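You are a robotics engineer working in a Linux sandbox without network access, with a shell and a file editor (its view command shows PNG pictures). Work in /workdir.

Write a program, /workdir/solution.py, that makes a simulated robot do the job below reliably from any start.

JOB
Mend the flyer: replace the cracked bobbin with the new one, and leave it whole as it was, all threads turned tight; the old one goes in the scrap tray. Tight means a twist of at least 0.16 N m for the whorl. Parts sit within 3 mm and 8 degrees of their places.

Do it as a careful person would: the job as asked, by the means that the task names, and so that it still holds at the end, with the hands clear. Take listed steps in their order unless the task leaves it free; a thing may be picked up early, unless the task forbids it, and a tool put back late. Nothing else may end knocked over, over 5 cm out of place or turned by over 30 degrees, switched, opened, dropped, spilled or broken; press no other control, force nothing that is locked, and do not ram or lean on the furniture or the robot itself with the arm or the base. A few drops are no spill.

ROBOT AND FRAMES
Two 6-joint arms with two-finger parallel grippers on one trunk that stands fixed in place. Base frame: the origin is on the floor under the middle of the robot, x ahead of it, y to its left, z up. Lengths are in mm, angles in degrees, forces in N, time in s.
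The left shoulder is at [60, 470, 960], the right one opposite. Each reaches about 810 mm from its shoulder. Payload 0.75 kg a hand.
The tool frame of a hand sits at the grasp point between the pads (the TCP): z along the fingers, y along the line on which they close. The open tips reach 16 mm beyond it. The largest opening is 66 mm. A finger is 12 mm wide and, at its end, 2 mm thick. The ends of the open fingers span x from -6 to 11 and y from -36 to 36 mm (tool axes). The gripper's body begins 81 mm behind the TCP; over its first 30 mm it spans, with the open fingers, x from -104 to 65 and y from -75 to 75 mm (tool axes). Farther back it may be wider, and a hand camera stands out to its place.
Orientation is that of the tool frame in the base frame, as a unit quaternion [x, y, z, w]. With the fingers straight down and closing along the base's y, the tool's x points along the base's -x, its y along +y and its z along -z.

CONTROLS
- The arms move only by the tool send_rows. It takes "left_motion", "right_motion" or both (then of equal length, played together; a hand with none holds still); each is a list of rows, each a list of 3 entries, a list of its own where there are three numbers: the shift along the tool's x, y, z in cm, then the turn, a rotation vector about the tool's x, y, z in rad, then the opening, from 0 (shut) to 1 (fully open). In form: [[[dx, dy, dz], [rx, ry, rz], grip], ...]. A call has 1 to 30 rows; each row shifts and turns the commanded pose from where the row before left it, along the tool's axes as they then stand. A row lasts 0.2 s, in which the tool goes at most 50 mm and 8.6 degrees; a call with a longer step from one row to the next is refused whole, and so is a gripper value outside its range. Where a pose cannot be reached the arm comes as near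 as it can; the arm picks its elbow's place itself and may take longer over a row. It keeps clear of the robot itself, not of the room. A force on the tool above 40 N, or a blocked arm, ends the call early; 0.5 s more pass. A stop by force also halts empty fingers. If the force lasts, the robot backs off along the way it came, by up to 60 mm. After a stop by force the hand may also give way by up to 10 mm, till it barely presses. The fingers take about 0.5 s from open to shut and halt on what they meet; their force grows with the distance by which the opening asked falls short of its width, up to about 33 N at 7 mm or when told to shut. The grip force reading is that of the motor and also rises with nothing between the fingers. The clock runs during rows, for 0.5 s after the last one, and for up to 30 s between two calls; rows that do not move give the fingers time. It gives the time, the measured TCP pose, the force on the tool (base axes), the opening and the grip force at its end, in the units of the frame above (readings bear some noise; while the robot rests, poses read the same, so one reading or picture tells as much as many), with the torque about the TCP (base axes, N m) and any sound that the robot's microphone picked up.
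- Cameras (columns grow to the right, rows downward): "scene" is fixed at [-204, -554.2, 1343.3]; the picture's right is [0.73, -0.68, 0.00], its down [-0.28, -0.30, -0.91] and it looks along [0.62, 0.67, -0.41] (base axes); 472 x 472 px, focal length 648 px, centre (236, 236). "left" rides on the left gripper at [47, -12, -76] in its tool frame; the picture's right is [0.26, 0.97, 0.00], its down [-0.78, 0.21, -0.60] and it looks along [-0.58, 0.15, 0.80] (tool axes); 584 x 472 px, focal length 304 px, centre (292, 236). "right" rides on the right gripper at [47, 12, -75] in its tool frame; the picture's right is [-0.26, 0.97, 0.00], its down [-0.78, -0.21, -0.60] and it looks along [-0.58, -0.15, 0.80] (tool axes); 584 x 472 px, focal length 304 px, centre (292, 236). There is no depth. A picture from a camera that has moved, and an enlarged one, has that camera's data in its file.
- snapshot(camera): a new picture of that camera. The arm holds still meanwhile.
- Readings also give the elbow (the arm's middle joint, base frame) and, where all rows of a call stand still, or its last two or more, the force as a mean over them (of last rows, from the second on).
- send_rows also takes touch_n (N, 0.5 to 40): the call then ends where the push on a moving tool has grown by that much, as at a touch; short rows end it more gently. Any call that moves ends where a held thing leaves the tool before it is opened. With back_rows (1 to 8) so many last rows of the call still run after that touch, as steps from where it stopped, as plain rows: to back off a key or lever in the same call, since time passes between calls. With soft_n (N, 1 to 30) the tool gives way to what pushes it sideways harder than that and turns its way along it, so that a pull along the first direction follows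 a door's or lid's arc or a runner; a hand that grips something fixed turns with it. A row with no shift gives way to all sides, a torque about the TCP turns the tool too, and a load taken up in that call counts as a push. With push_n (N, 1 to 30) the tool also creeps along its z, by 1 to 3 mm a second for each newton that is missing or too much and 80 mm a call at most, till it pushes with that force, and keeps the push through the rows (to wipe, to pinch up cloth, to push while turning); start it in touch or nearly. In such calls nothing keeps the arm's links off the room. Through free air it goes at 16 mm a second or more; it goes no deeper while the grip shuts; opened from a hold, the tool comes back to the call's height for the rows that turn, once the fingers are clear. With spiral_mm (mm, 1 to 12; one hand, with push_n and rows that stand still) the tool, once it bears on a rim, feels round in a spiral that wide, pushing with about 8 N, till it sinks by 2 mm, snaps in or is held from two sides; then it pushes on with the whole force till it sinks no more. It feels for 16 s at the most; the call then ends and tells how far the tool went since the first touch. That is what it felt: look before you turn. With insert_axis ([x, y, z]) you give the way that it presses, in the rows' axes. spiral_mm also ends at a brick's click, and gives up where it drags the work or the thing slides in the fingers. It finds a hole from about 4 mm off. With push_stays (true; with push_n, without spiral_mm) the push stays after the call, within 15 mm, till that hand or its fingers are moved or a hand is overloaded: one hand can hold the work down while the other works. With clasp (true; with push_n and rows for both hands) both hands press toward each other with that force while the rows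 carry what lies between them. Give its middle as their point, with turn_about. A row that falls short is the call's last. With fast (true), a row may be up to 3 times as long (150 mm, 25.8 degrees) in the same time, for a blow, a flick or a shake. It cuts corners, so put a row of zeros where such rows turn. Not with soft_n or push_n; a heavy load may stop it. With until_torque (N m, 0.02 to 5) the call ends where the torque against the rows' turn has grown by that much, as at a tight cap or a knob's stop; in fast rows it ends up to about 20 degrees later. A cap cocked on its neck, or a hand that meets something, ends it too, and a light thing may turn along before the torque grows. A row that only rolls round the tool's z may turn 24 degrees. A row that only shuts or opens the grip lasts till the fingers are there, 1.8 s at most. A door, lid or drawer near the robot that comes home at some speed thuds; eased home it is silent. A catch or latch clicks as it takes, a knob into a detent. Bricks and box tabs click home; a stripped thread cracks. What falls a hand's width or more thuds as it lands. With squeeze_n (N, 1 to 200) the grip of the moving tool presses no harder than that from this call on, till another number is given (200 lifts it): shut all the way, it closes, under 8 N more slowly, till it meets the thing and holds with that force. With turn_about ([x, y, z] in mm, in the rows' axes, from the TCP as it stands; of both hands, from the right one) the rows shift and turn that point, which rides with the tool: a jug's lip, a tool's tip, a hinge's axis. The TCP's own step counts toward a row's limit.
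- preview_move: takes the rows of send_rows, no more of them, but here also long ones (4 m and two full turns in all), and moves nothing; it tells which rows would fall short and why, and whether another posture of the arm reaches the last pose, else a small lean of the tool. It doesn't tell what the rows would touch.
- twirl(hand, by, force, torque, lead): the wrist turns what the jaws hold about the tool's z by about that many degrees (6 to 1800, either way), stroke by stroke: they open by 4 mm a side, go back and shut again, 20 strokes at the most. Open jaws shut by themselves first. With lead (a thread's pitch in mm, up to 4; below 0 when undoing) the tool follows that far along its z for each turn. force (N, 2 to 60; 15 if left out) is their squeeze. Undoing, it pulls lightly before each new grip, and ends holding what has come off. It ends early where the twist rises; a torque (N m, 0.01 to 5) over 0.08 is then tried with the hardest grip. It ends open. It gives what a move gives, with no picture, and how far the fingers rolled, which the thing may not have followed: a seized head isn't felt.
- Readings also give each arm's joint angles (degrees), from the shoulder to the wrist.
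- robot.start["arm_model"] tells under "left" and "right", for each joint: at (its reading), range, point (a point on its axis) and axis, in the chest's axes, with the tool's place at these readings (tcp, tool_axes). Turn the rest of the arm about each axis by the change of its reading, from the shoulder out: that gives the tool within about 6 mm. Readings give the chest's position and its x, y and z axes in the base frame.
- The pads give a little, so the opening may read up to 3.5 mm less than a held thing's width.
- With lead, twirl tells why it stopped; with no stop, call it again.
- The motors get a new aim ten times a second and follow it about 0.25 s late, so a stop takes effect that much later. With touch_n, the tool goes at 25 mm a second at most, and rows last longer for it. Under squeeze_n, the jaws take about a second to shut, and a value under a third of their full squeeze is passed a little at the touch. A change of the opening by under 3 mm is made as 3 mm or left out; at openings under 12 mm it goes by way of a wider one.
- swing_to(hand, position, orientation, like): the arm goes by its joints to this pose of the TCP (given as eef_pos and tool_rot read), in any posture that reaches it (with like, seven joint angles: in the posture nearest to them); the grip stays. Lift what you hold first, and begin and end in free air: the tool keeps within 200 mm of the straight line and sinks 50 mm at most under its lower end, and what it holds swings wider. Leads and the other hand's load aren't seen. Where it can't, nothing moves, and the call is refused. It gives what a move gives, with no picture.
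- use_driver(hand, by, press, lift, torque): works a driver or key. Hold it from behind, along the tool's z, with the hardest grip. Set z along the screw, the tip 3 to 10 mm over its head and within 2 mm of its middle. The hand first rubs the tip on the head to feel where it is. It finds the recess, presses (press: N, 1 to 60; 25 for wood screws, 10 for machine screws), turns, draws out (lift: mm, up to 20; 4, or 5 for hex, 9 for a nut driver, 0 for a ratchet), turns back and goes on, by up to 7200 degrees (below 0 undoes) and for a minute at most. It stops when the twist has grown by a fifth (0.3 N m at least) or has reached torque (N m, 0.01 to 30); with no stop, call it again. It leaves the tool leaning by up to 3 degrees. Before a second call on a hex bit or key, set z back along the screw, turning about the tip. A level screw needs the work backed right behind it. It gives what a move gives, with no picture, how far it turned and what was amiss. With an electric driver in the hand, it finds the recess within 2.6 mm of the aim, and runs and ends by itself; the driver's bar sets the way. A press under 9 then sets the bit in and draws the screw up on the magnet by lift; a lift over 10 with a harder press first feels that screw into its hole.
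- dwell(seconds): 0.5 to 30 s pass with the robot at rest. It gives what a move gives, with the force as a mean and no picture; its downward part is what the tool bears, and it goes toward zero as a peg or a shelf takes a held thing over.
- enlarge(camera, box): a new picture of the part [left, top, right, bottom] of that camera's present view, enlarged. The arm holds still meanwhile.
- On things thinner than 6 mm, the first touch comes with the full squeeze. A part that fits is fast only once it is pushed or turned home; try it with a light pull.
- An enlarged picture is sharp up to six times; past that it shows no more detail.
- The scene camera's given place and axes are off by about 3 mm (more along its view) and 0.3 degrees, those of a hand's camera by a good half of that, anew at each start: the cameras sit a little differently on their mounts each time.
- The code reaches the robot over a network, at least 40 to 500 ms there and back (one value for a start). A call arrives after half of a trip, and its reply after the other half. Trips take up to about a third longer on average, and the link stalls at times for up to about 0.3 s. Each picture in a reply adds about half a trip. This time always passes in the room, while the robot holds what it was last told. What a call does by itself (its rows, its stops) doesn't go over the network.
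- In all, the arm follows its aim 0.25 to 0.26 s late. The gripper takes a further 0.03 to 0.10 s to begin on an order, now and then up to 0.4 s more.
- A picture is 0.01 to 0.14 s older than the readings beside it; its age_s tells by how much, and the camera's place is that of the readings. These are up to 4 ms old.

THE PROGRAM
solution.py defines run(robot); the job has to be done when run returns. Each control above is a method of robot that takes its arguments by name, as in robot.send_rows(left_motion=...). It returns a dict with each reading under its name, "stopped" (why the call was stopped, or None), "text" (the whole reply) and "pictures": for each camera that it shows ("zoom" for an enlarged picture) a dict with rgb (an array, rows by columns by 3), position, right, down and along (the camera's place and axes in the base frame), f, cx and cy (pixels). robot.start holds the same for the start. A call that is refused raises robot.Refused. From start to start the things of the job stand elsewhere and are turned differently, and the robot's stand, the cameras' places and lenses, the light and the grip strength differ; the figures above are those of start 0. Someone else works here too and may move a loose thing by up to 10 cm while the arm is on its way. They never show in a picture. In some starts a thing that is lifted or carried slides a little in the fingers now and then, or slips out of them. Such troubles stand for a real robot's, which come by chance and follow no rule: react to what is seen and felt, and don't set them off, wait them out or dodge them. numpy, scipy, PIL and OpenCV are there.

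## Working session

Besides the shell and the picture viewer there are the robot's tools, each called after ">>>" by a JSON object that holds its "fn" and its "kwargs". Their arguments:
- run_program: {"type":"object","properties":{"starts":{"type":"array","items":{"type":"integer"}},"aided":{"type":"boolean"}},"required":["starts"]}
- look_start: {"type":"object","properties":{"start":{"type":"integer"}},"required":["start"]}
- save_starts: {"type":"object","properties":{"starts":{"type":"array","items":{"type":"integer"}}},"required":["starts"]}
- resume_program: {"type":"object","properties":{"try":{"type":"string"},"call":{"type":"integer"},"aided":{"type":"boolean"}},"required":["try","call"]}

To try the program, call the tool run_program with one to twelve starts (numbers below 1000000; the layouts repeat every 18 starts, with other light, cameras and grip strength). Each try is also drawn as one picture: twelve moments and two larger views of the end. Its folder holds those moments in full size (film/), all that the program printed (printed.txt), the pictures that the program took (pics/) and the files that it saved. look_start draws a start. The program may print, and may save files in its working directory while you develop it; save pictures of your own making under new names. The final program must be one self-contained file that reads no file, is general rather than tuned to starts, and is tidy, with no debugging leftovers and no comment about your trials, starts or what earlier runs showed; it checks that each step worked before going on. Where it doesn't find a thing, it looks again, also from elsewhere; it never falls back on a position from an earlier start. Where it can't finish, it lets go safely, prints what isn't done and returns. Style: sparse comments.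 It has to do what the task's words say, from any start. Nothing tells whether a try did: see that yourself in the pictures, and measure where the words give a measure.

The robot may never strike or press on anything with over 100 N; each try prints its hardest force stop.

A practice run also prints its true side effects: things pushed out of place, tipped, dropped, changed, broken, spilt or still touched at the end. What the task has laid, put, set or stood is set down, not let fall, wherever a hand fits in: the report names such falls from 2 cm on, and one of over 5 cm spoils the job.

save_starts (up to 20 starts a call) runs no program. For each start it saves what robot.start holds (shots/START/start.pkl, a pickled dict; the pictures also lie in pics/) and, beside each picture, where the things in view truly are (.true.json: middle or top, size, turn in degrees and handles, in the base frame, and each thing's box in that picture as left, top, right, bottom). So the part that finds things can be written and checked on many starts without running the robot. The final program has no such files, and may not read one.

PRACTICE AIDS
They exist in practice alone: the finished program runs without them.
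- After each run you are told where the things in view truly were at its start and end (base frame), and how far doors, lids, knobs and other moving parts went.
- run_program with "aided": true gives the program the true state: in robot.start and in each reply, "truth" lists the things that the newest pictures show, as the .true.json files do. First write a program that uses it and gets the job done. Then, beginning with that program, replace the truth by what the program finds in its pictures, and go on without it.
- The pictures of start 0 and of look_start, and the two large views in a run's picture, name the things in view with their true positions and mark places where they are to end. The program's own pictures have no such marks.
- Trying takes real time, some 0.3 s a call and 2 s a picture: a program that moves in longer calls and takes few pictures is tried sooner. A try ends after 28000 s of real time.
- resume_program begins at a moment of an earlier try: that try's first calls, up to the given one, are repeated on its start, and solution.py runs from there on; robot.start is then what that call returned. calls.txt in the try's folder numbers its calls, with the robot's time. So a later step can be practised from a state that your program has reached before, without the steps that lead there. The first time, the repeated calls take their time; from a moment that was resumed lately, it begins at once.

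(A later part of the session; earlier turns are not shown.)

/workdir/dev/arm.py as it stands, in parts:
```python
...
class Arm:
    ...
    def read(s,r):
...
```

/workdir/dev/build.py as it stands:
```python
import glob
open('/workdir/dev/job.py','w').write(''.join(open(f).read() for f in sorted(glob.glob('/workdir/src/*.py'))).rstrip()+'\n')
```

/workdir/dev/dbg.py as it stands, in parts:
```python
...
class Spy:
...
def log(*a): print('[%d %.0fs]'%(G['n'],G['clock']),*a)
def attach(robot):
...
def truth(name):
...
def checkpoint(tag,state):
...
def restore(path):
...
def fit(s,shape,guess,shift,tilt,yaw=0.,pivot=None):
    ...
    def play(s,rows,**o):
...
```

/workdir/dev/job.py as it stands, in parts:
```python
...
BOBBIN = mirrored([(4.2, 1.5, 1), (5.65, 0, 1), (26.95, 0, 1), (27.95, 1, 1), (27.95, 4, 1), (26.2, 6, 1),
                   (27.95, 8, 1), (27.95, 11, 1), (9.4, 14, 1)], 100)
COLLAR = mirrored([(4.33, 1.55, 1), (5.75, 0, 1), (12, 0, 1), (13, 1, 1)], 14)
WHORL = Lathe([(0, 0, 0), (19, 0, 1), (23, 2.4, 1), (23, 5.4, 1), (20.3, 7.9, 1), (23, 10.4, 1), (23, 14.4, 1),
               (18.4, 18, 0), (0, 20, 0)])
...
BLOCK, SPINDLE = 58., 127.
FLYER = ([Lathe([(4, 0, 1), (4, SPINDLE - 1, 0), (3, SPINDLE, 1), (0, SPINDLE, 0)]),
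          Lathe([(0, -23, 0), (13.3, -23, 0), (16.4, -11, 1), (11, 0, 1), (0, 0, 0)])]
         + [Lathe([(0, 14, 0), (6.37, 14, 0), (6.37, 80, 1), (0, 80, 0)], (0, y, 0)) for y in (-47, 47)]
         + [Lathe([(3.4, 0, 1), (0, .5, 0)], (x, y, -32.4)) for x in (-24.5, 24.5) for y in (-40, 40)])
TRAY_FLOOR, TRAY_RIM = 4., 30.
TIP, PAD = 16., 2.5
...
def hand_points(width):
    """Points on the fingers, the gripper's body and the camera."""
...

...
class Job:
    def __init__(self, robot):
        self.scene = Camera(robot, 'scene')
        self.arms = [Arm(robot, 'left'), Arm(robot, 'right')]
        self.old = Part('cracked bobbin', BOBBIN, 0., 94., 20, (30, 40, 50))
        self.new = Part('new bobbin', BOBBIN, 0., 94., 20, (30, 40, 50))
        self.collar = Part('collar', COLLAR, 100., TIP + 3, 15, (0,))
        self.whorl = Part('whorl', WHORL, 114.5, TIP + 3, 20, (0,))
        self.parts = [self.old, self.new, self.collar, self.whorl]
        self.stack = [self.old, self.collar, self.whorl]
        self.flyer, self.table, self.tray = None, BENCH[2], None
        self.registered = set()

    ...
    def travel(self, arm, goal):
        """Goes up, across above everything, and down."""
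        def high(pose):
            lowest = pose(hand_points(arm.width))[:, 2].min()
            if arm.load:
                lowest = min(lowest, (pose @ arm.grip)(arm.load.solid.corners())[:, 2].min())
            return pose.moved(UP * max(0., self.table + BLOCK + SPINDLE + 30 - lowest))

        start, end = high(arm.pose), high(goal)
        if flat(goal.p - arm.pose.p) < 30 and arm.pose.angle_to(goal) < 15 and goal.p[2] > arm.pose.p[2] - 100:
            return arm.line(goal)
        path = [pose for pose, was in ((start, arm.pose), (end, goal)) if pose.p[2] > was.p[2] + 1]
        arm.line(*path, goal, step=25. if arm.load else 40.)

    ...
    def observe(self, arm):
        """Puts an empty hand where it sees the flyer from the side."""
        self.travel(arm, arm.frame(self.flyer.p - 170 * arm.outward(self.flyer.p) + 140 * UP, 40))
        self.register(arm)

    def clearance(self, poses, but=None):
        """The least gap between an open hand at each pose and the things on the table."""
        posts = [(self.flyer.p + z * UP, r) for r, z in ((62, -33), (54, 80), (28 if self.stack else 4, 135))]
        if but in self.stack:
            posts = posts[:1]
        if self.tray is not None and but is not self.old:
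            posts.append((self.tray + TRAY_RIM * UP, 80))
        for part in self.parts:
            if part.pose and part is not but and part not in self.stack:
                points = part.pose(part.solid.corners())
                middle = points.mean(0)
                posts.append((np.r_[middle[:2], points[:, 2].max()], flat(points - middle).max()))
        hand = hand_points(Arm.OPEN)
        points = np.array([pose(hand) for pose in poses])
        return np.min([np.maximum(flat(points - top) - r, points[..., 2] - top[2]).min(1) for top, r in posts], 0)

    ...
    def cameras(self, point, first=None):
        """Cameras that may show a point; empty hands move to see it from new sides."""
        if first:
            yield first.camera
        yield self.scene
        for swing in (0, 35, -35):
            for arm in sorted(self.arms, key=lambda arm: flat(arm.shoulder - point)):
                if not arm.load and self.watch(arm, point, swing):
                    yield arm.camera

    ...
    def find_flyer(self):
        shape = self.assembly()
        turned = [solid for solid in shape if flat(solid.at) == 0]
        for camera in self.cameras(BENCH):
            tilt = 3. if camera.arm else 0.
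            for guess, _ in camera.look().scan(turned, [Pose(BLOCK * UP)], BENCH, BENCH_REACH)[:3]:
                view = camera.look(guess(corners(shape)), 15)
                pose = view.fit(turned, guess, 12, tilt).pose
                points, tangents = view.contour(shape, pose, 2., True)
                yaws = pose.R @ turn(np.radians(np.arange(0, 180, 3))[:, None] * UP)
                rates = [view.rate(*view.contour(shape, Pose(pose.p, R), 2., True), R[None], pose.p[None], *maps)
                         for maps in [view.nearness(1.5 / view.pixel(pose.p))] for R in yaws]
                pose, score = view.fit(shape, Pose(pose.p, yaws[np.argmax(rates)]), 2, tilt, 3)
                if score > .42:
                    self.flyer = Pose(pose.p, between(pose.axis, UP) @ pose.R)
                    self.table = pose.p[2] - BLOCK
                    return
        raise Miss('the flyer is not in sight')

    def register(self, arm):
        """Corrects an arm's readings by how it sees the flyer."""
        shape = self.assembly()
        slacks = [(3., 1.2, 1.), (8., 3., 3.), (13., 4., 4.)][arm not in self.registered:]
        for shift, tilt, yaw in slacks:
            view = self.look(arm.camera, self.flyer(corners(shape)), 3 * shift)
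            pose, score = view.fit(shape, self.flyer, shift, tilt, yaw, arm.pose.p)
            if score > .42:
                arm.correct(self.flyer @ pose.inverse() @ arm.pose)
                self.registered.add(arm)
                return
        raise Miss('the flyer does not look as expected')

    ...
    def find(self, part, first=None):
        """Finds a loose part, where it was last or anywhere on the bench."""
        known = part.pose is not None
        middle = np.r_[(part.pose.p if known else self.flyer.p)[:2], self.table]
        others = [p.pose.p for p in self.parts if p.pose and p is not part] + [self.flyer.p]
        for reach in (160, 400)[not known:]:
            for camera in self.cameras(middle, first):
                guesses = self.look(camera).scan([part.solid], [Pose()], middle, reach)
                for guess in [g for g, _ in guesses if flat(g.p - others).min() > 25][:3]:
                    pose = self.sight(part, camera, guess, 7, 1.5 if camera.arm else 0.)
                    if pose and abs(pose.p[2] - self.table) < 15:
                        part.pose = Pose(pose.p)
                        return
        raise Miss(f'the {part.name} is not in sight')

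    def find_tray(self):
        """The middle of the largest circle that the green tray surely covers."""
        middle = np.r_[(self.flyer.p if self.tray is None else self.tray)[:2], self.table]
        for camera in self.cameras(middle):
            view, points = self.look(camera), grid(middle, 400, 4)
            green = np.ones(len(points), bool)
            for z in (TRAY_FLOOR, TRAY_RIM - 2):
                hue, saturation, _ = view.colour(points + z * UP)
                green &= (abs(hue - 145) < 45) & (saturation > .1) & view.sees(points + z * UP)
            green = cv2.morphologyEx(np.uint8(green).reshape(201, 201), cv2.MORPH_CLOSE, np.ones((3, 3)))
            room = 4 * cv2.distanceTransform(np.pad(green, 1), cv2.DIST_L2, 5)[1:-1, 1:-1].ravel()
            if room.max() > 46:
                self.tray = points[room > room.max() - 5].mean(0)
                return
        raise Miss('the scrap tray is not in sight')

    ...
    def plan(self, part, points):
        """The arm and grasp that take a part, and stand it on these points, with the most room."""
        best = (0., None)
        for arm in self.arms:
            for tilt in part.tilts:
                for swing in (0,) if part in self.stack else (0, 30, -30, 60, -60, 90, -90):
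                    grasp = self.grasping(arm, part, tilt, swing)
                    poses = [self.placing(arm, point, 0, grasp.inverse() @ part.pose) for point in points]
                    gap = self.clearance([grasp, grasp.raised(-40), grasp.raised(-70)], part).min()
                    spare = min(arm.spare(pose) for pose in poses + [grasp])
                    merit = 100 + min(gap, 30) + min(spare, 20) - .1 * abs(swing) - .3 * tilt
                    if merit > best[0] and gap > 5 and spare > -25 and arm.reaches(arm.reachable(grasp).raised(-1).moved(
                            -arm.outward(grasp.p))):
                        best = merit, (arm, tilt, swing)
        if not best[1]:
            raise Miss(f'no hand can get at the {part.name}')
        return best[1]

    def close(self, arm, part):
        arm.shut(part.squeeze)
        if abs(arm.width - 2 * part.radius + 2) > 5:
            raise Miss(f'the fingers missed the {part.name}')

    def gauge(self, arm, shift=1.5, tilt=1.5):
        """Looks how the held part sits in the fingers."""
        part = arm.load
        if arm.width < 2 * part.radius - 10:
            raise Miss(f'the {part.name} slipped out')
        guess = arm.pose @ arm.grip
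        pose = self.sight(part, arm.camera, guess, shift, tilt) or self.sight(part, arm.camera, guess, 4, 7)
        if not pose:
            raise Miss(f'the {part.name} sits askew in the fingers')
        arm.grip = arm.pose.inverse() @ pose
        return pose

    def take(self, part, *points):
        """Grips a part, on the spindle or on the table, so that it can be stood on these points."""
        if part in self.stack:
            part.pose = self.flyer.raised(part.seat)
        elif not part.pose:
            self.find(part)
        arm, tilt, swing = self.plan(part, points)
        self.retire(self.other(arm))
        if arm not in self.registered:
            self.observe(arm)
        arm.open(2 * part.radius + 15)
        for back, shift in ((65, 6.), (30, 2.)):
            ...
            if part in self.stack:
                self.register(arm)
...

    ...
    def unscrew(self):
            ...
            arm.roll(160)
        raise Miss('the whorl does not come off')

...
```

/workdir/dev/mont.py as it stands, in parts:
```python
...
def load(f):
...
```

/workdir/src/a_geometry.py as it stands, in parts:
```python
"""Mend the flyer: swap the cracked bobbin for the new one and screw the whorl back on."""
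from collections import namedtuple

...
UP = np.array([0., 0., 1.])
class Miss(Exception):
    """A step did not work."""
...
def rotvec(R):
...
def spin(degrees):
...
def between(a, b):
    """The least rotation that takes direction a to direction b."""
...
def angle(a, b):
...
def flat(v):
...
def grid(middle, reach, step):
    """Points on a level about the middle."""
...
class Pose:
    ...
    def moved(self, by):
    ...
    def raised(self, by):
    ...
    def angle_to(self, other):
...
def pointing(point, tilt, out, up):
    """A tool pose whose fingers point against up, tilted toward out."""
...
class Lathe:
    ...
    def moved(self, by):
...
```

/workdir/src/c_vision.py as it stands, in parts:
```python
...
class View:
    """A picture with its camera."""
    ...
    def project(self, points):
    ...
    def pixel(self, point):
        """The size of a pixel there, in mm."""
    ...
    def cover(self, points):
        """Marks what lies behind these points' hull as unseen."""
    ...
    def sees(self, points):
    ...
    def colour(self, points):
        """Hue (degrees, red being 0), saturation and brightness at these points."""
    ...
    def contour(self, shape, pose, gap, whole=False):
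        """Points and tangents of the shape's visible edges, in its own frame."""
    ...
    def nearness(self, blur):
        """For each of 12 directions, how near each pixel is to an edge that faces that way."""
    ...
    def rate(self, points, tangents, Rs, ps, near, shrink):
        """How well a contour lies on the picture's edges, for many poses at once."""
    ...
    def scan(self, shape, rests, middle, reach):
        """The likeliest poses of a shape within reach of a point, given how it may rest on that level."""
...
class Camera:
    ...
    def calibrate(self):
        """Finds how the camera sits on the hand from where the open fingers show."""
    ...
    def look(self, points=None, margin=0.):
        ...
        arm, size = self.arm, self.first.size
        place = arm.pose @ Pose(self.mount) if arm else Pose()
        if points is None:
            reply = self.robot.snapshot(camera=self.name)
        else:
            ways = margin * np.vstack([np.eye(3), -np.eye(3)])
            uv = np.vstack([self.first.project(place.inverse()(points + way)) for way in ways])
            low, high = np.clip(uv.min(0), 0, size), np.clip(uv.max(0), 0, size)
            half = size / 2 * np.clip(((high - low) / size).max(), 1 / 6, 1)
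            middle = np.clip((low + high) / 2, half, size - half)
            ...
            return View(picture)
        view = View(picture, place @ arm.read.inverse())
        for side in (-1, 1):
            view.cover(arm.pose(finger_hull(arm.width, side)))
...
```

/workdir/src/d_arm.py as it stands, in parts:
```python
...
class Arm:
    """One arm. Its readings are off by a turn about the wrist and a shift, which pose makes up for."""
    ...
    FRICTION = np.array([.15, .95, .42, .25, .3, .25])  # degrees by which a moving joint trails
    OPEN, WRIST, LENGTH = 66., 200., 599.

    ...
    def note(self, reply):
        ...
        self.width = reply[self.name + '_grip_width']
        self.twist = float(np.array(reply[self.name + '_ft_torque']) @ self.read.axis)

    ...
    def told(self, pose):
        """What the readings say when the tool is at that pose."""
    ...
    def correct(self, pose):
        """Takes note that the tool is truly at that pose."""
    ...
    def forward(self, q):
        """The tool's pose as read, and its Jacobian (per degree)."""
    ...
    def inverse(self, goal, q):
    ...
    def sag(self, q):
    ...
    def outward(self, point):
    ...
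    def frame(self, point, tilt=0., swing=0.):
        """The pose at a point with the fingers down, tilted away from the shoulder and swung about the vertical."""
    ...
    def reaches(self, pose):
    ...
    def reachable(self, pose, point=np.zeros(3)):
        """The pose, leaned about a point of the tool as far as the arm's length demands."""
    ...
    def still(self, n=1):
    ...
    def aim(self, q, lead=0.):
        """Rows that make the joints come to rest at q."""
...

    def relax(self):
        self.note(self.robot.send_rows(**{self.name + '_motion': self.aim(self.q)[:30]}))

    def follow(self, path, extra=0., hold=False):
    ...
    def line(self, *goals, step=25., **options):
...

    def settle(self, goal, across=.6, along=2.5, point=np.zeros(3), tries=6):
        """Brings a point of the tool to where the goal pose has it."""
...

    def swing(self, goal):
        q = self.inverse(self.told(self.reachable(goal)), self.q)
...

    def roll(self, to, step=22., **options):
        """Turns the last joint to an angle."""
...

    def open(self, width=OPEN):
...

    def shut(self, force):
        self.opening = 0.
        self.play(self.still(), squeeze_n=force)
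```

```bash
cd /workdir; python3 - <<'E'
p='src/d_arm.py'; s=open(p).read()
s=s.replace('''    def relax(self):
        self.note(self.robot.send_rows(**{self.name + '_motion': self.aim(self.q)[:30]}))
''','''    def relax(self, down=0.):
        """Takes the strain off the arm, but for a light push down."""
        q = self.inverse(self.told(self.reachable(self.pose.moved(-down * UP))), self.q) if down else self.q
        self.note(self.robot.send_rows(**{self.name + '_motion': self.aim(q)[:30]}))
''')
s=s.replace('''    def settle(self, goal, across=.6, along=2.5, point=np.zeros(3), tries=6):''','''    def lower(self, goal, point=np.zeros(3)):
        """Goes down onto something that the tool meets at the goal, and rests on it."""
        beyond = np.interp(self.spare(goal), (30, 150), (5, 2.5))
        self.line(self.reachable(goal.moved(-beyond * UP), point), step=6, hold=True)
        self.relax(beyond / 2)

    def settle(self, goal, across=.8, along=3., point=np.zeros(3), tries=5):''')
i=s.index('    def swing(self'); j=s.index('    def roll(')
s=s[:i]+'''    def sync(self):
        """Makes the commanded pose known, by a move to where the tool is."""
        self.command = self.forward(self.q + self.sag(self.q))[0]
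        try:
            self.note(self.robot.swing_to(hand=self.name, position=list(self.command.p),
                                          orientation=list(Rotation.from_matrix(self.command.R).as_quat()),
                                          like=list(self.reply[self.name + '_joint angles'])))
        except self.robot.Refused:
            pass

'''+s[j:]
s=s.replace('''    def shut(self, force):
        self.opening = 0.
        self.play(self.still(), squeeze_n=force)
''','''    def shut(self):
        self.opening = 0.
        self.play(self.still(), squeeze_n=self.SQUEEZE)
''')
s=s.replace("OPEN, WRIST, LENGTH = 66., 200., 599.","OPEN, WRIST, LENGTH, SQUEEZE = 66., 200., 599., 40")
s=s.replace("""        self.twist = float(""","""        self.twist = -float(""")
open(p,'w').write(s)
p='src/c_vision.py'; s=open(p).read()
s=s.replace('''        place = arm.pose @ Pose(self.mount) if arm else Pose()
        if points is None:''','''        if points is None:''')
s=s.replace('''            ways = margin * np.vstack([np.eye(3), -np.eye(3)])
            uv = np.vstack([self.first.project(place.inverse()(points + way)) for way in ways])
''','''            ways = margin * np.vstack([np.eye(3), -np.eye(3)])
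            place = arm.pose @ Pose(self.mount) if arm else Pose()
            uv = np.vstack([self.first.project(place.inverse()(points + way)) for way in ways])
''')
s=s.replace('''        view = View(picture, place @ arm.read.inverse())
''','''        arm.note(reply)
        view = View(picture, arm.pose @ Pose(self.mount) @ arm.read.inverse())
''')
open(p,'w').write(s)
E
cat > src/e_job.py <<'E'
# ---------------------------------------------------------------- the workplace

BENCH, BENCH_REACH = np.array([480., 0., 780.]), np.array([200., 480.])
GOOD_FIT = .42


class Part:
    def __init__(self, name, solid, seat):
        self.name, self.solid, self.seat, self.pose = name, solid, seat, None
        self.radius, self.height = solid.profile[:, :2].max(0)
        self.tall = self.height > 2 * self.radius
        self.hold = self.height - 6 if self.tall else TIP
        self.opening = 2 * self.radius + 15


class Workplace:
    """Knows where things are, looks for them, and moves the hands among them."""

    def __init__(self, robot):
        self.scene = Camera(robot, 'scene')
        self.arms = [Arm(robot, 'left'), Arm(robot, 'right')]
        self.old, self.new = Part('cracked bobbin', BOBBIN, 0.), Part('new bobbin', BOBBIN, 0.)
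        self.collar, self.whorl = Part('collar', COLLAR, 100.), Part('whorl', WHORL, 114.5)
        self.parts = [self.old, self.new, self.collar, self.whorl]
        self.stack = [self.old, self.collar, self.whorl]
        self.flyer, self.table, self.tray = None, BENCH[2], None
        self.spots, self.clutter = None, 1.

    def other(self, arm):
        return self.arms[arm is self.arms[0]]

    def nearest(self, point):
        return sorted(self.arms, key=lambda arm: flat(arm.shoulder - point))

    def below(self, point):
        return np.r_[point[:2], self.table]

    def assembly(self):
        return FLYER + [part.solid.moved(part.seat * UP) for part in self.stack]

    def clearance(self, poses, but=None):
        """The least gap between an open hand at each pose and the things on the table."""
        posts = [(self.flyer.p + z * UP, r) for r, z in ((62, -33), (54, 80), (28 if self.stack else 4, 135))]
        if but in self.stack:
            posts = posts[:1]
        if self.tray is not None and but is not self.old:
            posts.append((self.tray + TRAY_RIM * UP, 80))
        for part in self.parts:
            if part.pose and part is not but and part not in self.stack:
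                points = part.pose(part.solid.corners())
                middle = points.mean(0)
                posts.append((np.r_[middle[:2], points[:, 2].max()], flat(points - middle).max()))
        hand = hand_points(Arm.OPEN)
        points = np.array([pose(hand) for pose in poses])
        return np.min([np.maximum(flat(points - top) - r, points[..., 2] - top[2]).min(1) for top, r in posts], 0)

    def travel(self, arm, goal):
        """Goes up, across above everything, and down."""
        def high(pose):
            points = hand_points(arm.width)
            if arm.load:
                points = np.vstack([points, arm.grip(arm.load.solid.corners())])
            return pose.moved(UP * max(0., self.table + BLOCK + SPINDLE + 30 - pose(points)[:, 2].min()))

        corners = [high(pose) for pose in (arm.pose, goal) if high(pose).p[2] > pose.p[2] + 1]
        arm.line(*corners, goal, step=25. if arm.load else 40.)
        if np.linalg.norm(arm.pose.p - goal.p) > 20:
            raise Miss(f'the {arm.name} arm did not arrive')

    def retire(self, arm):
        home = arm.frame(arm.shoulder + [240, -np.sign(arm.shoulder[1]) * 70, 170])
        if not arm.load and np.linalg.norm(home.p - arm.pose.p) > 40:
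            self.travel(arm, home)

    def observe(self, arm, first=False):
        """Puts an empty hand where it sees the flyer from the side."""
        self.travel(arm, arm.frame(self.flyer.p - 170 * arm.outward(self.flyer.p) + 140 * UP, 40))
        self.register(arm, first)

    def watch(self, arm, point, swing):
        """Puts an empty hand where it sees a point on the table from above, if it can get there."""
        back, out = np.clip(flat(point - arm.shoulder) - 280, 0, 240), spin(swing) @ arm.outward(point)
        pose = pointing(self.below(point) + 260 * UP - back * out, np.degrees(np.arctan2(back + 65, 310)) - 15, out, UP)
        if not arm.reaches(pose):
            return False
        self.retire(self.other(arm))
        if flat(self.other(arm).pose.p - pose.p) < 200:
            return False
        self.travel(arm, pose)
        return True

    def cameras(self, point):
        """Cameras that may show a point; empty hands move to see it from new sides."""
        yield self.scene
        for swing in (0, 35, -35):
            for arm in self.nearest(point):
                if not arm.load and self.watch(arm, point, swing):
                    yield arm.camera

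    def look(self, camera, points=None, margin=0., but=None):
        view, arm = camera.look(points, margin), camera.arm
        if arm and arm.load and arm.load is not but:
            view.cover((arm.pose @ arm.grip)(arm.load.solid.corners()))
        return view

    def find_flyer(self):
        shape = self.assembly()
        turned = [solid for solid in shape if flat(solid.at) == 0]
        for camera in self.cameras(BENCH):
            tilt = 3. if camera.arm else 0.
            for guess, _ in camera.look().scan(turned, [Pose(BLOCK * UP)], BENCH, BENCH_REACH)[:3]:
                view = camera.look(guess(corners(shape)), 15)
                pose = view.fit(turned, guess, 12, tilt).pose
                maps = view.nearness(max(1., 1.5 / view.pixel(pose.p)))
                pose = max((pose @ Pose(R=spin(yaw)) for yaw in range(0, 180, 3)),
                           key=lambda at: view.rate(*view.contour(shape, at, 2., True), at.R[None], at.p[None], *maps))
                pose, score = view.fit(shape, pose, 2, tilt, 3)
                if score > GOOD_FIT:
                    self.flyer, self.table = Pose(pose.p, between(pose.axis, UP) @ pose.R), pose.p[2] - BLOCK
                    self.spots = grid(self.below(pose.p) - [40, 0, 0], np.array([60, 380]), 15)
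                    return
        raise Miss('the flyer is not in sight')

    def register(self, arm, first=False):
        """Corrects an arm's readings by how it sees the flyer."""
        shape = self.assembly()
        for shift, tilt, yaw in [(3., 1.2, 1.), (8., 3., 3.), (13., 4., 4.), (18., 5., 5.)][first:]:
            view = self.look(arm.camera, self.flyer(corners(shape)), 3 * shift)
            pose, score = view.fit(shape, self.flyer, shift, tilt, yaw, arm.pose.p)
            if score > GOOD_FIT:
                return arm.correct(self.flyer @ pose.inverse() @ arm.pose)
        raise Miss('the flyer does not look as expected')

    def sight(self, part, camera, guess, shift, tilt):
        """The part's pose, if it shows near the guess."""
        view = self.look(camera, guess(part.solid.corners()), 2.5 * shift + 2, part)
        pose, score = view.fit([part.solid], guess, shift, tilt)
        return pose if score > GOOD_FIT else None

    def find(self, part):
        """Finds a loose part, near where it was last or anywhere on the bench."""
        middle = self.below((part.pose or self.flyer).p)
        others = [p.pose.p for p in self.parts if p.pose and p is not part] + [self.flyer.p]
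        for reach in (160, 400)[not part.pose:]:
            for camera in self.cameras(middle):
                guesses = self.look(camera).scan([part.solid], [Pose()], middle, reach)
                for guess in [pose for pose, _ in guesses if flat(pose.p - others).min() > 25][:3]:
                    pose = self.sight(part, camera, guess, 7, 1.5 if camera.arm else 0.)
                    if pose and abs(pose.p[2] - self.table) < 15:
                        part.pose = Pose(pose.p)
                        return
        raise Miss(f'the {part.name} is not in sight')

    def green(self, view, points):
        hue, saturation, _ = view.colour(points)
        return (abs(hue - 145) < 45) & (saturation > .1) & view.sees(points)

    def find_tray(self):
        """Finds the middle of the largest circle that the green tray surely covers."""
        middle = self.below(self.flyer.p if self.tray is None else self.tray)
        for camera in self.cameras(middle):
            view, points = self.look(camera), grid(middle, 400, 4)
            green = self.green(view, points + TRAY_FLOOR * UP) & self.green(view, points + (TRAY_RIM - 2) * UP)
            green = cv2.morphologyEx(np.uint8(green).reshape(201, 201), cv2.MORPH_CLOSE, np.ones((3, 3)))
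            room = 4 * cv2.distanceTransform(np.pad(green, 1), cv2.DIST_L2, 5)[1:-1, 1:-1].ravel()
            if room.max() > 46:
                self.tray = points[room > room.max() - 5].mean(0)
                return
        raise Miss('the scrap tray is not in sight')

    def chart(self, camera):
        """Notes how much of the table round each spot is not seen to be bare wood."""
        disc = grid(0, 48, 6)
        points, view = self.spots[:, None] + disc[flat(disc) < 49], self.look(camera)
        (hue, saturation, value), seen = view.colour(points), view.sees(points)
        if seen.any():
            wood = (abs(hue - np.median(hue[seen])) < 16) & (value > .4 * np.median(value[seen]))
            self.clutter = np.minimum(self.clutter, 1 - (seen & wood & (abs(saturation - .37) < .31)).mean(1))

    def survey(self):
        for arm in self.arms:
            arm.camera.calibrate()
            arm.sync()
            self.retire(arm)
        self.find_flyer()
        near, far = self.nearest(self.flyer.p)
        self.observe(far, True)
        self.retire(far)
        self.find(self.new)
        self.find_tray()
        self.retire(far)
        self.observe(near, True)
        side = np.sign(near.shoulder[1] - self.flyer.p[1])
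        self.travel(near, pointing(self.below(self.flyer.p) + [-110, 130 * side, 320], 0, np.array([1., 0, 0]), UP))
        self.chart(near.camera)


E
cat > src/f_job.py <<'E'
# ---------------------------------------------------------------- the job

THREAD, HOVER = 5., SPINDLE + 13
TIGHT, ENOUGH = .26, .19


class Job(Workplace):
    def placing(self, arm, point, swing=0., grip=None):
        """The tool's pose at which the held part stands upright on a point."""
        grip = grip or arm.grip
        R = arm.frame(point, angle(grip.axis, -UP), swing).R
        R = between(R @ grip.axis, UP) @ R
        return Pose(point - R @ grip.p, R)

    def grasping(self, arm, part, tilt, swing):
        return arm.frame(part.pose([0, 0, part.hold]), tilt, swing) @ Pose([0 if part is self.whorl else -PAD, 0, 0])

    def plan(self, part, points):
        """The arm and grasp that take a part, and stand it on these points, with the most room."""
        swings = (0,) if part in self.stack else (0, 30, -30, 60, -60, 90, -90)
        options = []
        for arm, tilt, swing in product(self.arms, (30, 40, 50) if part.tall else (0,), swings):
            grasp = self.grasping(arm, part, tilt, swing)
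            gap = self.clearance([grasp.raised(-back) for back in (0, 35, 70)], part).min()
            poses = [self.placing(arm, point, 0, grasp.inverse() @ part.pose) for point in points]
            spare = min(arm.spare(pose) for pose in poses + [grasp])
            if gap > 5 and spare > -35 and arm.reaches(arm.reachable(grasp)):
                options.append((min(gap, 30) + min(spare, 20) - .1 * abs(swing) - .3 * tilt, arm, tilt, swing))
        if not options:
            raise Miss(f'no hand can get at the {part.name}')
        return max(options, key=lambda option: option[0])[1:]

    def close(self, arm, part):
        arm.shut()
        if abs(arm.width + 2 - 2 * part.radius) > 5:
            raise Miss(f'the fingers missed the {part.name}')

    def take(self, part, *points):
        """Grips a part, on the spindle or on the table, so that it can be stood on these points."""
        if part in self.stack:
            part.pose = self.flyer.raised(part.seat)
        arm, tilt, swing = self.plan(part, points)
        self.retire(self.other(arm))
        arm.open(part.opening)
        self.travel(arm, self.grasping(arm, part, tilt, swing).raised(-65))
        for back, shift in ((32, 6.), (0 if part.tall else 4, 2.)):
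            if part in self.stack:
                self.register(arm)
            else:
                pose = self.sight(part, arm.camera, part.pose, shift, 1.)
                if not pose:
                    raise Miss(f'the {part.name} is not where it was')
                part.pose = Pose(pose([0, 0, part.height]) - part.height * UP)
            grasp = self.grasping(arm, part, tilt, swing)
            arm.line(grasp.raised(-back))
        arm.settle(grasp.raised(-back))
        if back:
            arm.lower(grasp)
        grip = arm.pose.inverse() @ part.pose
        self.close(arm, part)
        arm.load, arm.grip = part, grip.moved([0, -grip([0, 0, part.hold])[1], 0])
        return arm

    def gauge(self, arm, camera=None):
        """Looks where the held part is."""
        part, guess = arm.load, arm.pose @ arm.grip
        if arm.width < 2 * part.radius - 10:
            raise Miss(f'the {part.name} slipped out')
        for shift, tilt in ((3., 2.), (6., 7.)):
            pose = self.sight(part, camera or arm.camera, guess, shift, tilt)
            if pose:
                arm.grip = arm.pose.inverse() @ pose
                return pose
        raise Miss(f'the {part.name} does not show in the fingers')

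    def lift(self, arm):
        """Lifts the held part off the spindle or the table."""
        part = arm.load
        rise = HOVER + 5 - self.flyer.inverse()((arm.pose @ arm.grip).p)[2] if part in self.stack else 30
        if part in self.stack:
            self.stack.remove(part)
        arm.line(arm.pose.moved(rise * UP), step=10)
        self.gauge(arm)

    def release(self, arm):
        part = arm.load
        part.pose = Pose((arm.pose @ arm.grip).p)
        arm.open(part.opening)
        arm.line(arm.pose.raised(-45))

    def stand(self, arm, point, swing):
        """Sets the held part down on a point, from just above it."""
        part = arm.load
        self.gauge(arm)
        arm.line(self.placing(arm, point + 12 * UP, swing), step=15)
        arm.lower(self.placing(arm, point, swing), arm.grip.p)
        self.release(arm)
        pose = self.sight(part, arm.camera, part.pose, 4, 1)
        if not pose:
            raise Miss(f'the {part.name} is not where it was set down')
        part.pose = Pose(pose.p)

    def free_spot(self, arm):
        """A bare spot near the flyer where the hand has room, and the swing for it."""
        for camera in chain([None], self.cameras(self.flyer.p - 150 * arm.outward(self.flyer.p))):
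            if camera:
                self.chart(camera)
            options = [(spot, swing, clutter) for spot, clutter in zip(self.spots, self.clutter)
                       if clutter < .04 and flat(spot - arm.shoulder) > 280
                       and arm.spare(self.placing(arm, spot)) > 25 for swing in (0, -45, 45)]
            if options:
                gaps = self.clearance([self.placing(arm, spot, swing) for spot, swing, _ in options], arm.load)
                cost = [.06 * flat(spot - self.flyer.p) + .05 * abs(swing) + 200 * clutter
                        for spot, swing, clutter in options]
                best = np.argmax(np.minimum(gaps, 40) - cost)
                if gaps[best] > 15:
                    return options[best][:2]
        raise Miss(f'there is no room for the {arm.load.name}')

    def park(self, arm):
        for _ in range(3):
            spot, swing = self.free_spot(arm)
            self.travel(arm, self.placing(arm, spot + 135 * UP, swing))
            if arm.load is not self.new and self.new not in self.stack:
                self.find(self.new)
            if self.clearance([self.placing(arm, spot, swing)], arm.load)[0] > 10:
                return self.stand(arm, spot, swing)
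        raise Miss(f'there is no room for the {arm.load.name}')

    def grip_whorl(self, arm, roll, rise):
        """Takes a fresh, centred grip on the whorl while it is on the spindle."""
        arm.open(self.whorl.opening)
        arm.roll(roll)
        arm.settle(arm.frame(self.flyer([0, 0, self.whorl.seat + rise + 12]), 0, -roll), .8, 4)
        self.close(arm, self.whorl)

    def unscrew(self):
        part, (arm, helper) = self.whorl, self.nearest(self.flyer.p)
        self.retire(helper)
        self.travel(arm, arm.frame(self.flyer([0, 0, 170]), 0, -160))
        self.register(arm)
        arm.line(arm.frame(self.flyer([0, 0, 145]), 0, -160))
        self.register(arm)
        turned = 0.
        for _ in range(14):
            rise = THREAD * min(1., turned / 1440)
            self.grip_whorl(arm, 160, rise)
            start = arm.pose
            if not turned:
                arm.roll(135, 4)
                if flat(arm.pose.p - start.p) > 3:
                    continue
            arm.roll(-160)
            turned += 320
            if turned > 1300:
                start = arm.pose
                arm.line(start.moved(13 * UP), step=7)
                if arm.pose.p[2] > start.p[2] + 8:
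                    arm.load, arm.grip = part, start.inverse() @ self.flyer.raised(part.seat + THREAD)
                    return arm
                arm.relax()
        raise Miss('the whorl does not come off')

    def remove(self, part):
        if part in self.stack:
            arm = self.unscrew() if part is self.whorl else self.take(part)
            self.lift(arm)
            self.park(arm)

    def scrap(self):
        part = self.old
        self.find_tray()
        arm = self.take(part, self.tray + TRAY_FLOOR * UP, part.pose.p + HOVER * UP if part.pose else self.flyer([0, 0, HOVER]))
        self.lift(arm)
        for _ in range(3):
            point = self.tray + TRAY_FLOOR * UP
            swings = [swing for swing in (0, 25, -25, 50, -50) if arm.reaches(self.placing(arm, point, swing))]
            if not swings:
                break
            gaps = self.clearance([self.placing(arm, point, swing) for swing in swings], part)
            swing = swings[np.argmax(np.minimum(gaps, 25))]
            self.travel(arm, self.placing(arm, point + 100 * UP, swing))
            self.find_tray()
            if flat(self.tray - point) < 15:
                return self.stand(arm, self.tray + TRAY_FLOOR * UP, swing)
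        raise Miss('the tray is out of reach')

    def held(self, arm):
        """Where the held part is as against the flyer; a bobbin hides the spindle from its own hand's camera."""
        if arm.load.tall:
            return self.flyer.inverse() @ self.gauge(arm, self.other(arm).camera)
        self.register(arm)
        return self.flyer.inverse() @ self.gauge(arm)

    def slip_on(self, arm, depth, swing=0.):
        """Lowers the held part over the spindle, down to a height."""
        def over(height):
            return arm.reachable(self.placing(arm, self.flyer([0, 0, height]), swing), arm.grip.p)

        part = arm.load
        self.travel(arm, over(HOVER + 10))
        if part.tall:
            self.observe(self.other(arm))
        for _ in range(3):
            for _ in range(5):
                pose = self.held(arm)
                if flat(pose.p) < 1 and abs(pose.p[2] - HOVER) < 6 and arm.pose.angle_to(over(pose.p[2])) < 2:
                    break
                arm.settle(over(HOVER), .6, 4, arm.grip.p)
            if depth < SPINDLE - 15:
                arm.line(over(SPINDLE - 13), step=6, hold=True)
            else:
                arm.lower(over(depth), arm.grip.p)
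            pose = self.held(arm)
            if pose.p[2] < SPINDLE - 4.5 and flat(pose.p) < 2.5:
                break
            arm.line(arm.pose.moved((HOVER - pose.p[2]) * UP), step=10)
        else:
            raise Miss(f'the {part.name} does not go onto the spindle')
        for _ in range(8):
            if pose.p[2] < depth + 2.5:
                return
            goal = arm.pose.moved(-min(pose.p[2] - depth, 40) * UP)
            if pose.p[2] - depth > 40:
                arm.line(goal, step=8)
            else:
                arm.lower(goal)
            pose = self.held(arm)
        raise Miss(f'the {part.name} sticks on the spindle')

    def seated(self, part, arm, within):
        """How far above its seat the part shows on the spindle, if it is within so much of it."""
        self.register(arm)
        pose = self.sight(part, arm.camera, self.flyer.raised(part.seat + within / 3), within / 2, 1.5)
        offset = pose and self.flyer.inverse()(pose.p) - part.seat * UP
        return pose is not None and flat(offset) < 2.5 and abs(offset[2]) < within

    def mount(self, part):
        if part not in self.stack:
            arm = self.take(part, self.flyer([0, 0, HOVER if part.tall else SPINDLE]))
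            self.lift(arm)
            self.slip_on(arm, part.seat)
            self.release(arm)
            self.stack.append(part)
            if not self.seated(part, arm, 2.5):
                raise Miss(f'the {part.name} is not on its seat')

    def tighten(self, arm):
        """Turns the whorl by small steps till it is tight or the pads slip; tells the twist that it took."""
        def step():
            arm.roll(arm.inverse(arm.command, arm.q)[5] + 1.5)
            return arm.twist

        arm.open(self.whorl.opening)
        arm.roll(-10)
        friction = np.mean([step() for _ in range(7)][2:])
        self.grip_whorl(arm, 0, 0)
        start, twists, most = arm.pose, [0.], 0.
        for count in range(36):
            twists.append(step() - friction)
            if flat(arm.pose.p - start.p) > 3:
                break
            most = max(most, np.mean(twists[-2:]))
            if most > TIGHT or count > 12 and np.mean(twists[-4:]) < .04:
                break
        arm.relax()
        return most

    def screw_on(self):
        part = self.whorl
        arm = self.unscrew() if part in self.stack else self.take(part, self.flyer([0, 0, part.seat]))
        self.lift(arm)
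        self.slip_on(arm, part.seat + THREAD, 160)
        turned = 0.
        for _ in range(12):
            start = arm.q[5]
            arm.relax(2.5)
            stopped = arm.roll(160, 9, until_torque=.12)
            turned += arm.q[5] - start
            if part not in self.stack:
                arm.open(part.opening)
                self.stack.append(part)
            if stopped and any(self.tighten(arm) > ENOUGH for _ in range(1 + 2 * (turned > 1300))):
                break
            self.grip_whorl(arm, -160, THREAD * max(0., 1 - turned / 1440))
        else:
            raise Miss('the whorl does not get tight')
        arm.open()
        arm.line(arm.pose.raised(-45))
        self.observe(arm)
        if not self.seated(part, arm, 1.2):
            raise Miss('the whorl is tight but not on its seat')

    def let_go(self):
        """Sets down what is still held and lifts the hands away; tells which part is unaccounted for."""
        for arm in self.arms:
            part = arm.load
            if part and arm.width > 2 * part.radius - 10:
                self.retire(self.other(arm))
                self.park(arm)
            elif part or arm.width < 2 or arm.opening == 0:
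                arm.open()
        for arm in self.arms:
            self.retire(arm)

    def locate(self, part):
        """Looks whether a part is on the spindle, and else where it lies."""
        if part in self.stack:
            self.stack.remove(part)
        arm = self.nearest(self.flyer.p)[0]
        self.observe(arm)
        if self.seated(part, arm, 8 if part is self.whorl else 2.5):
            self.stack.append(part)
        else:
            self.find(part)

    def attempt(self, step, part):
        for left in (4, 3, 2, 1, 0):
            try:
                if left < 4:
                    self.let_go()
                    if part:
                        self.locate(part)
                return step()
            except Miss as miss:
                if not left:
                    raise
                print(f'Trying again: {miss}.')

    def steps(self):
        return [('find the things', self.survey, None),
                ('take off the whorl', lambda: self.remove(self.whorl), self.whorl),
                ('take off the collar', lambda: self.remove(self.collar), self.collar),
                ('put the cracked bobbin in the scrap tray', self.scrap, self.old),
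                ('fit the new bobbin', lambda: self.mount(self.new), self.new),
                ('put the collar back', lambda: self.mount(self.collar), self.collar),
                ('screw the whorl on tight', self.screw_on, self.whorl)]


def run(robot):
    job = Job(robot)
    steps = job.steps()
    try:
        while steps:
            job.attempt(*steps[0][1:])
            steps.pop(0)
    except Miss as miss:
        print(f'Giving up: {miss}. Not done: {"; ".join(step[0] for step in steps)}.')
    job.let_go()
E
sed -i 's/^from collections import namedtuple/from collections import namedtuple\nfrom itertools import chain, product/' src/a_geometry.py
python3 dev/build.py; cat >> dev/dbg.py <<'E'
def trace(names):
    import functools
    for n in names:
        def wrap(n,f):
            @functools.wraps(f)
            def g(s,*a,**k):
                desc=' '.join(getattr(x,'name',None) or (str(np.round(x,1)) if isinstance(x,(np.ndarray,int,float)) else '') for x in a)
                log('>',n,desc)
                try: r=f(s,*a,**k)
                except Miss as m:
                    log('!',n,m); raise
                if n in('free_spot','tighten','seated'): log('<',n,r)
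                if n=='plan': log('<',n,r[0].name,r[1:])
                if n=='held': log('<',n,r.p,r.axis)
                if n=='find': log('<',n,a[0].pose.p,a[0].pose.axis)
                if n=='find_tray': log('<',n,s.tray,truth('scrap tray'))
                if n in('lift','close'): log('<',n,'w',a[0].width,'grip N',a[0].reply[a[0].name+'_grip_force'],a[0].grip and (a[0].grip.p,a[0].grip.axis))
                if n=='survey': log('<',n,s.flyer.p,[(x.name,x.error.p,np.degrees(rotvec(x.error.R))) for x in s.arms])
                return r
            return g
        setattr(Job,n,wrap(n,getattr(Job,n)))
TRACE='survey find find_tray plan take lift close stand free_spot park unscrew slip_on held seated tighten screw_on let_go locate'.split()
def main(robot,ck=None,start=0,stop=None):
    robot=attach(robot); trace(TRACE)
    J=restore(ck) if ck else Job(robot)
    steps=J.steps()
    try:
        for i in range(start,stop or len(steps)):
            log('==== STEP',i,steps[i][0]); J.attempt(*steps[i][1:]); checkpoint('%d'%(i+1),J)
        log('==== DONE')
    except Miss as m: log('==== GIVE UP',m)
    J.let_go()
E
cat > solution.py <<'E'
import sys; sys.path.insert(0,'/workdir/dev')
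import dbg
def run(robot):
    dbg.main(robot)
E
```

```text
(no output)
```

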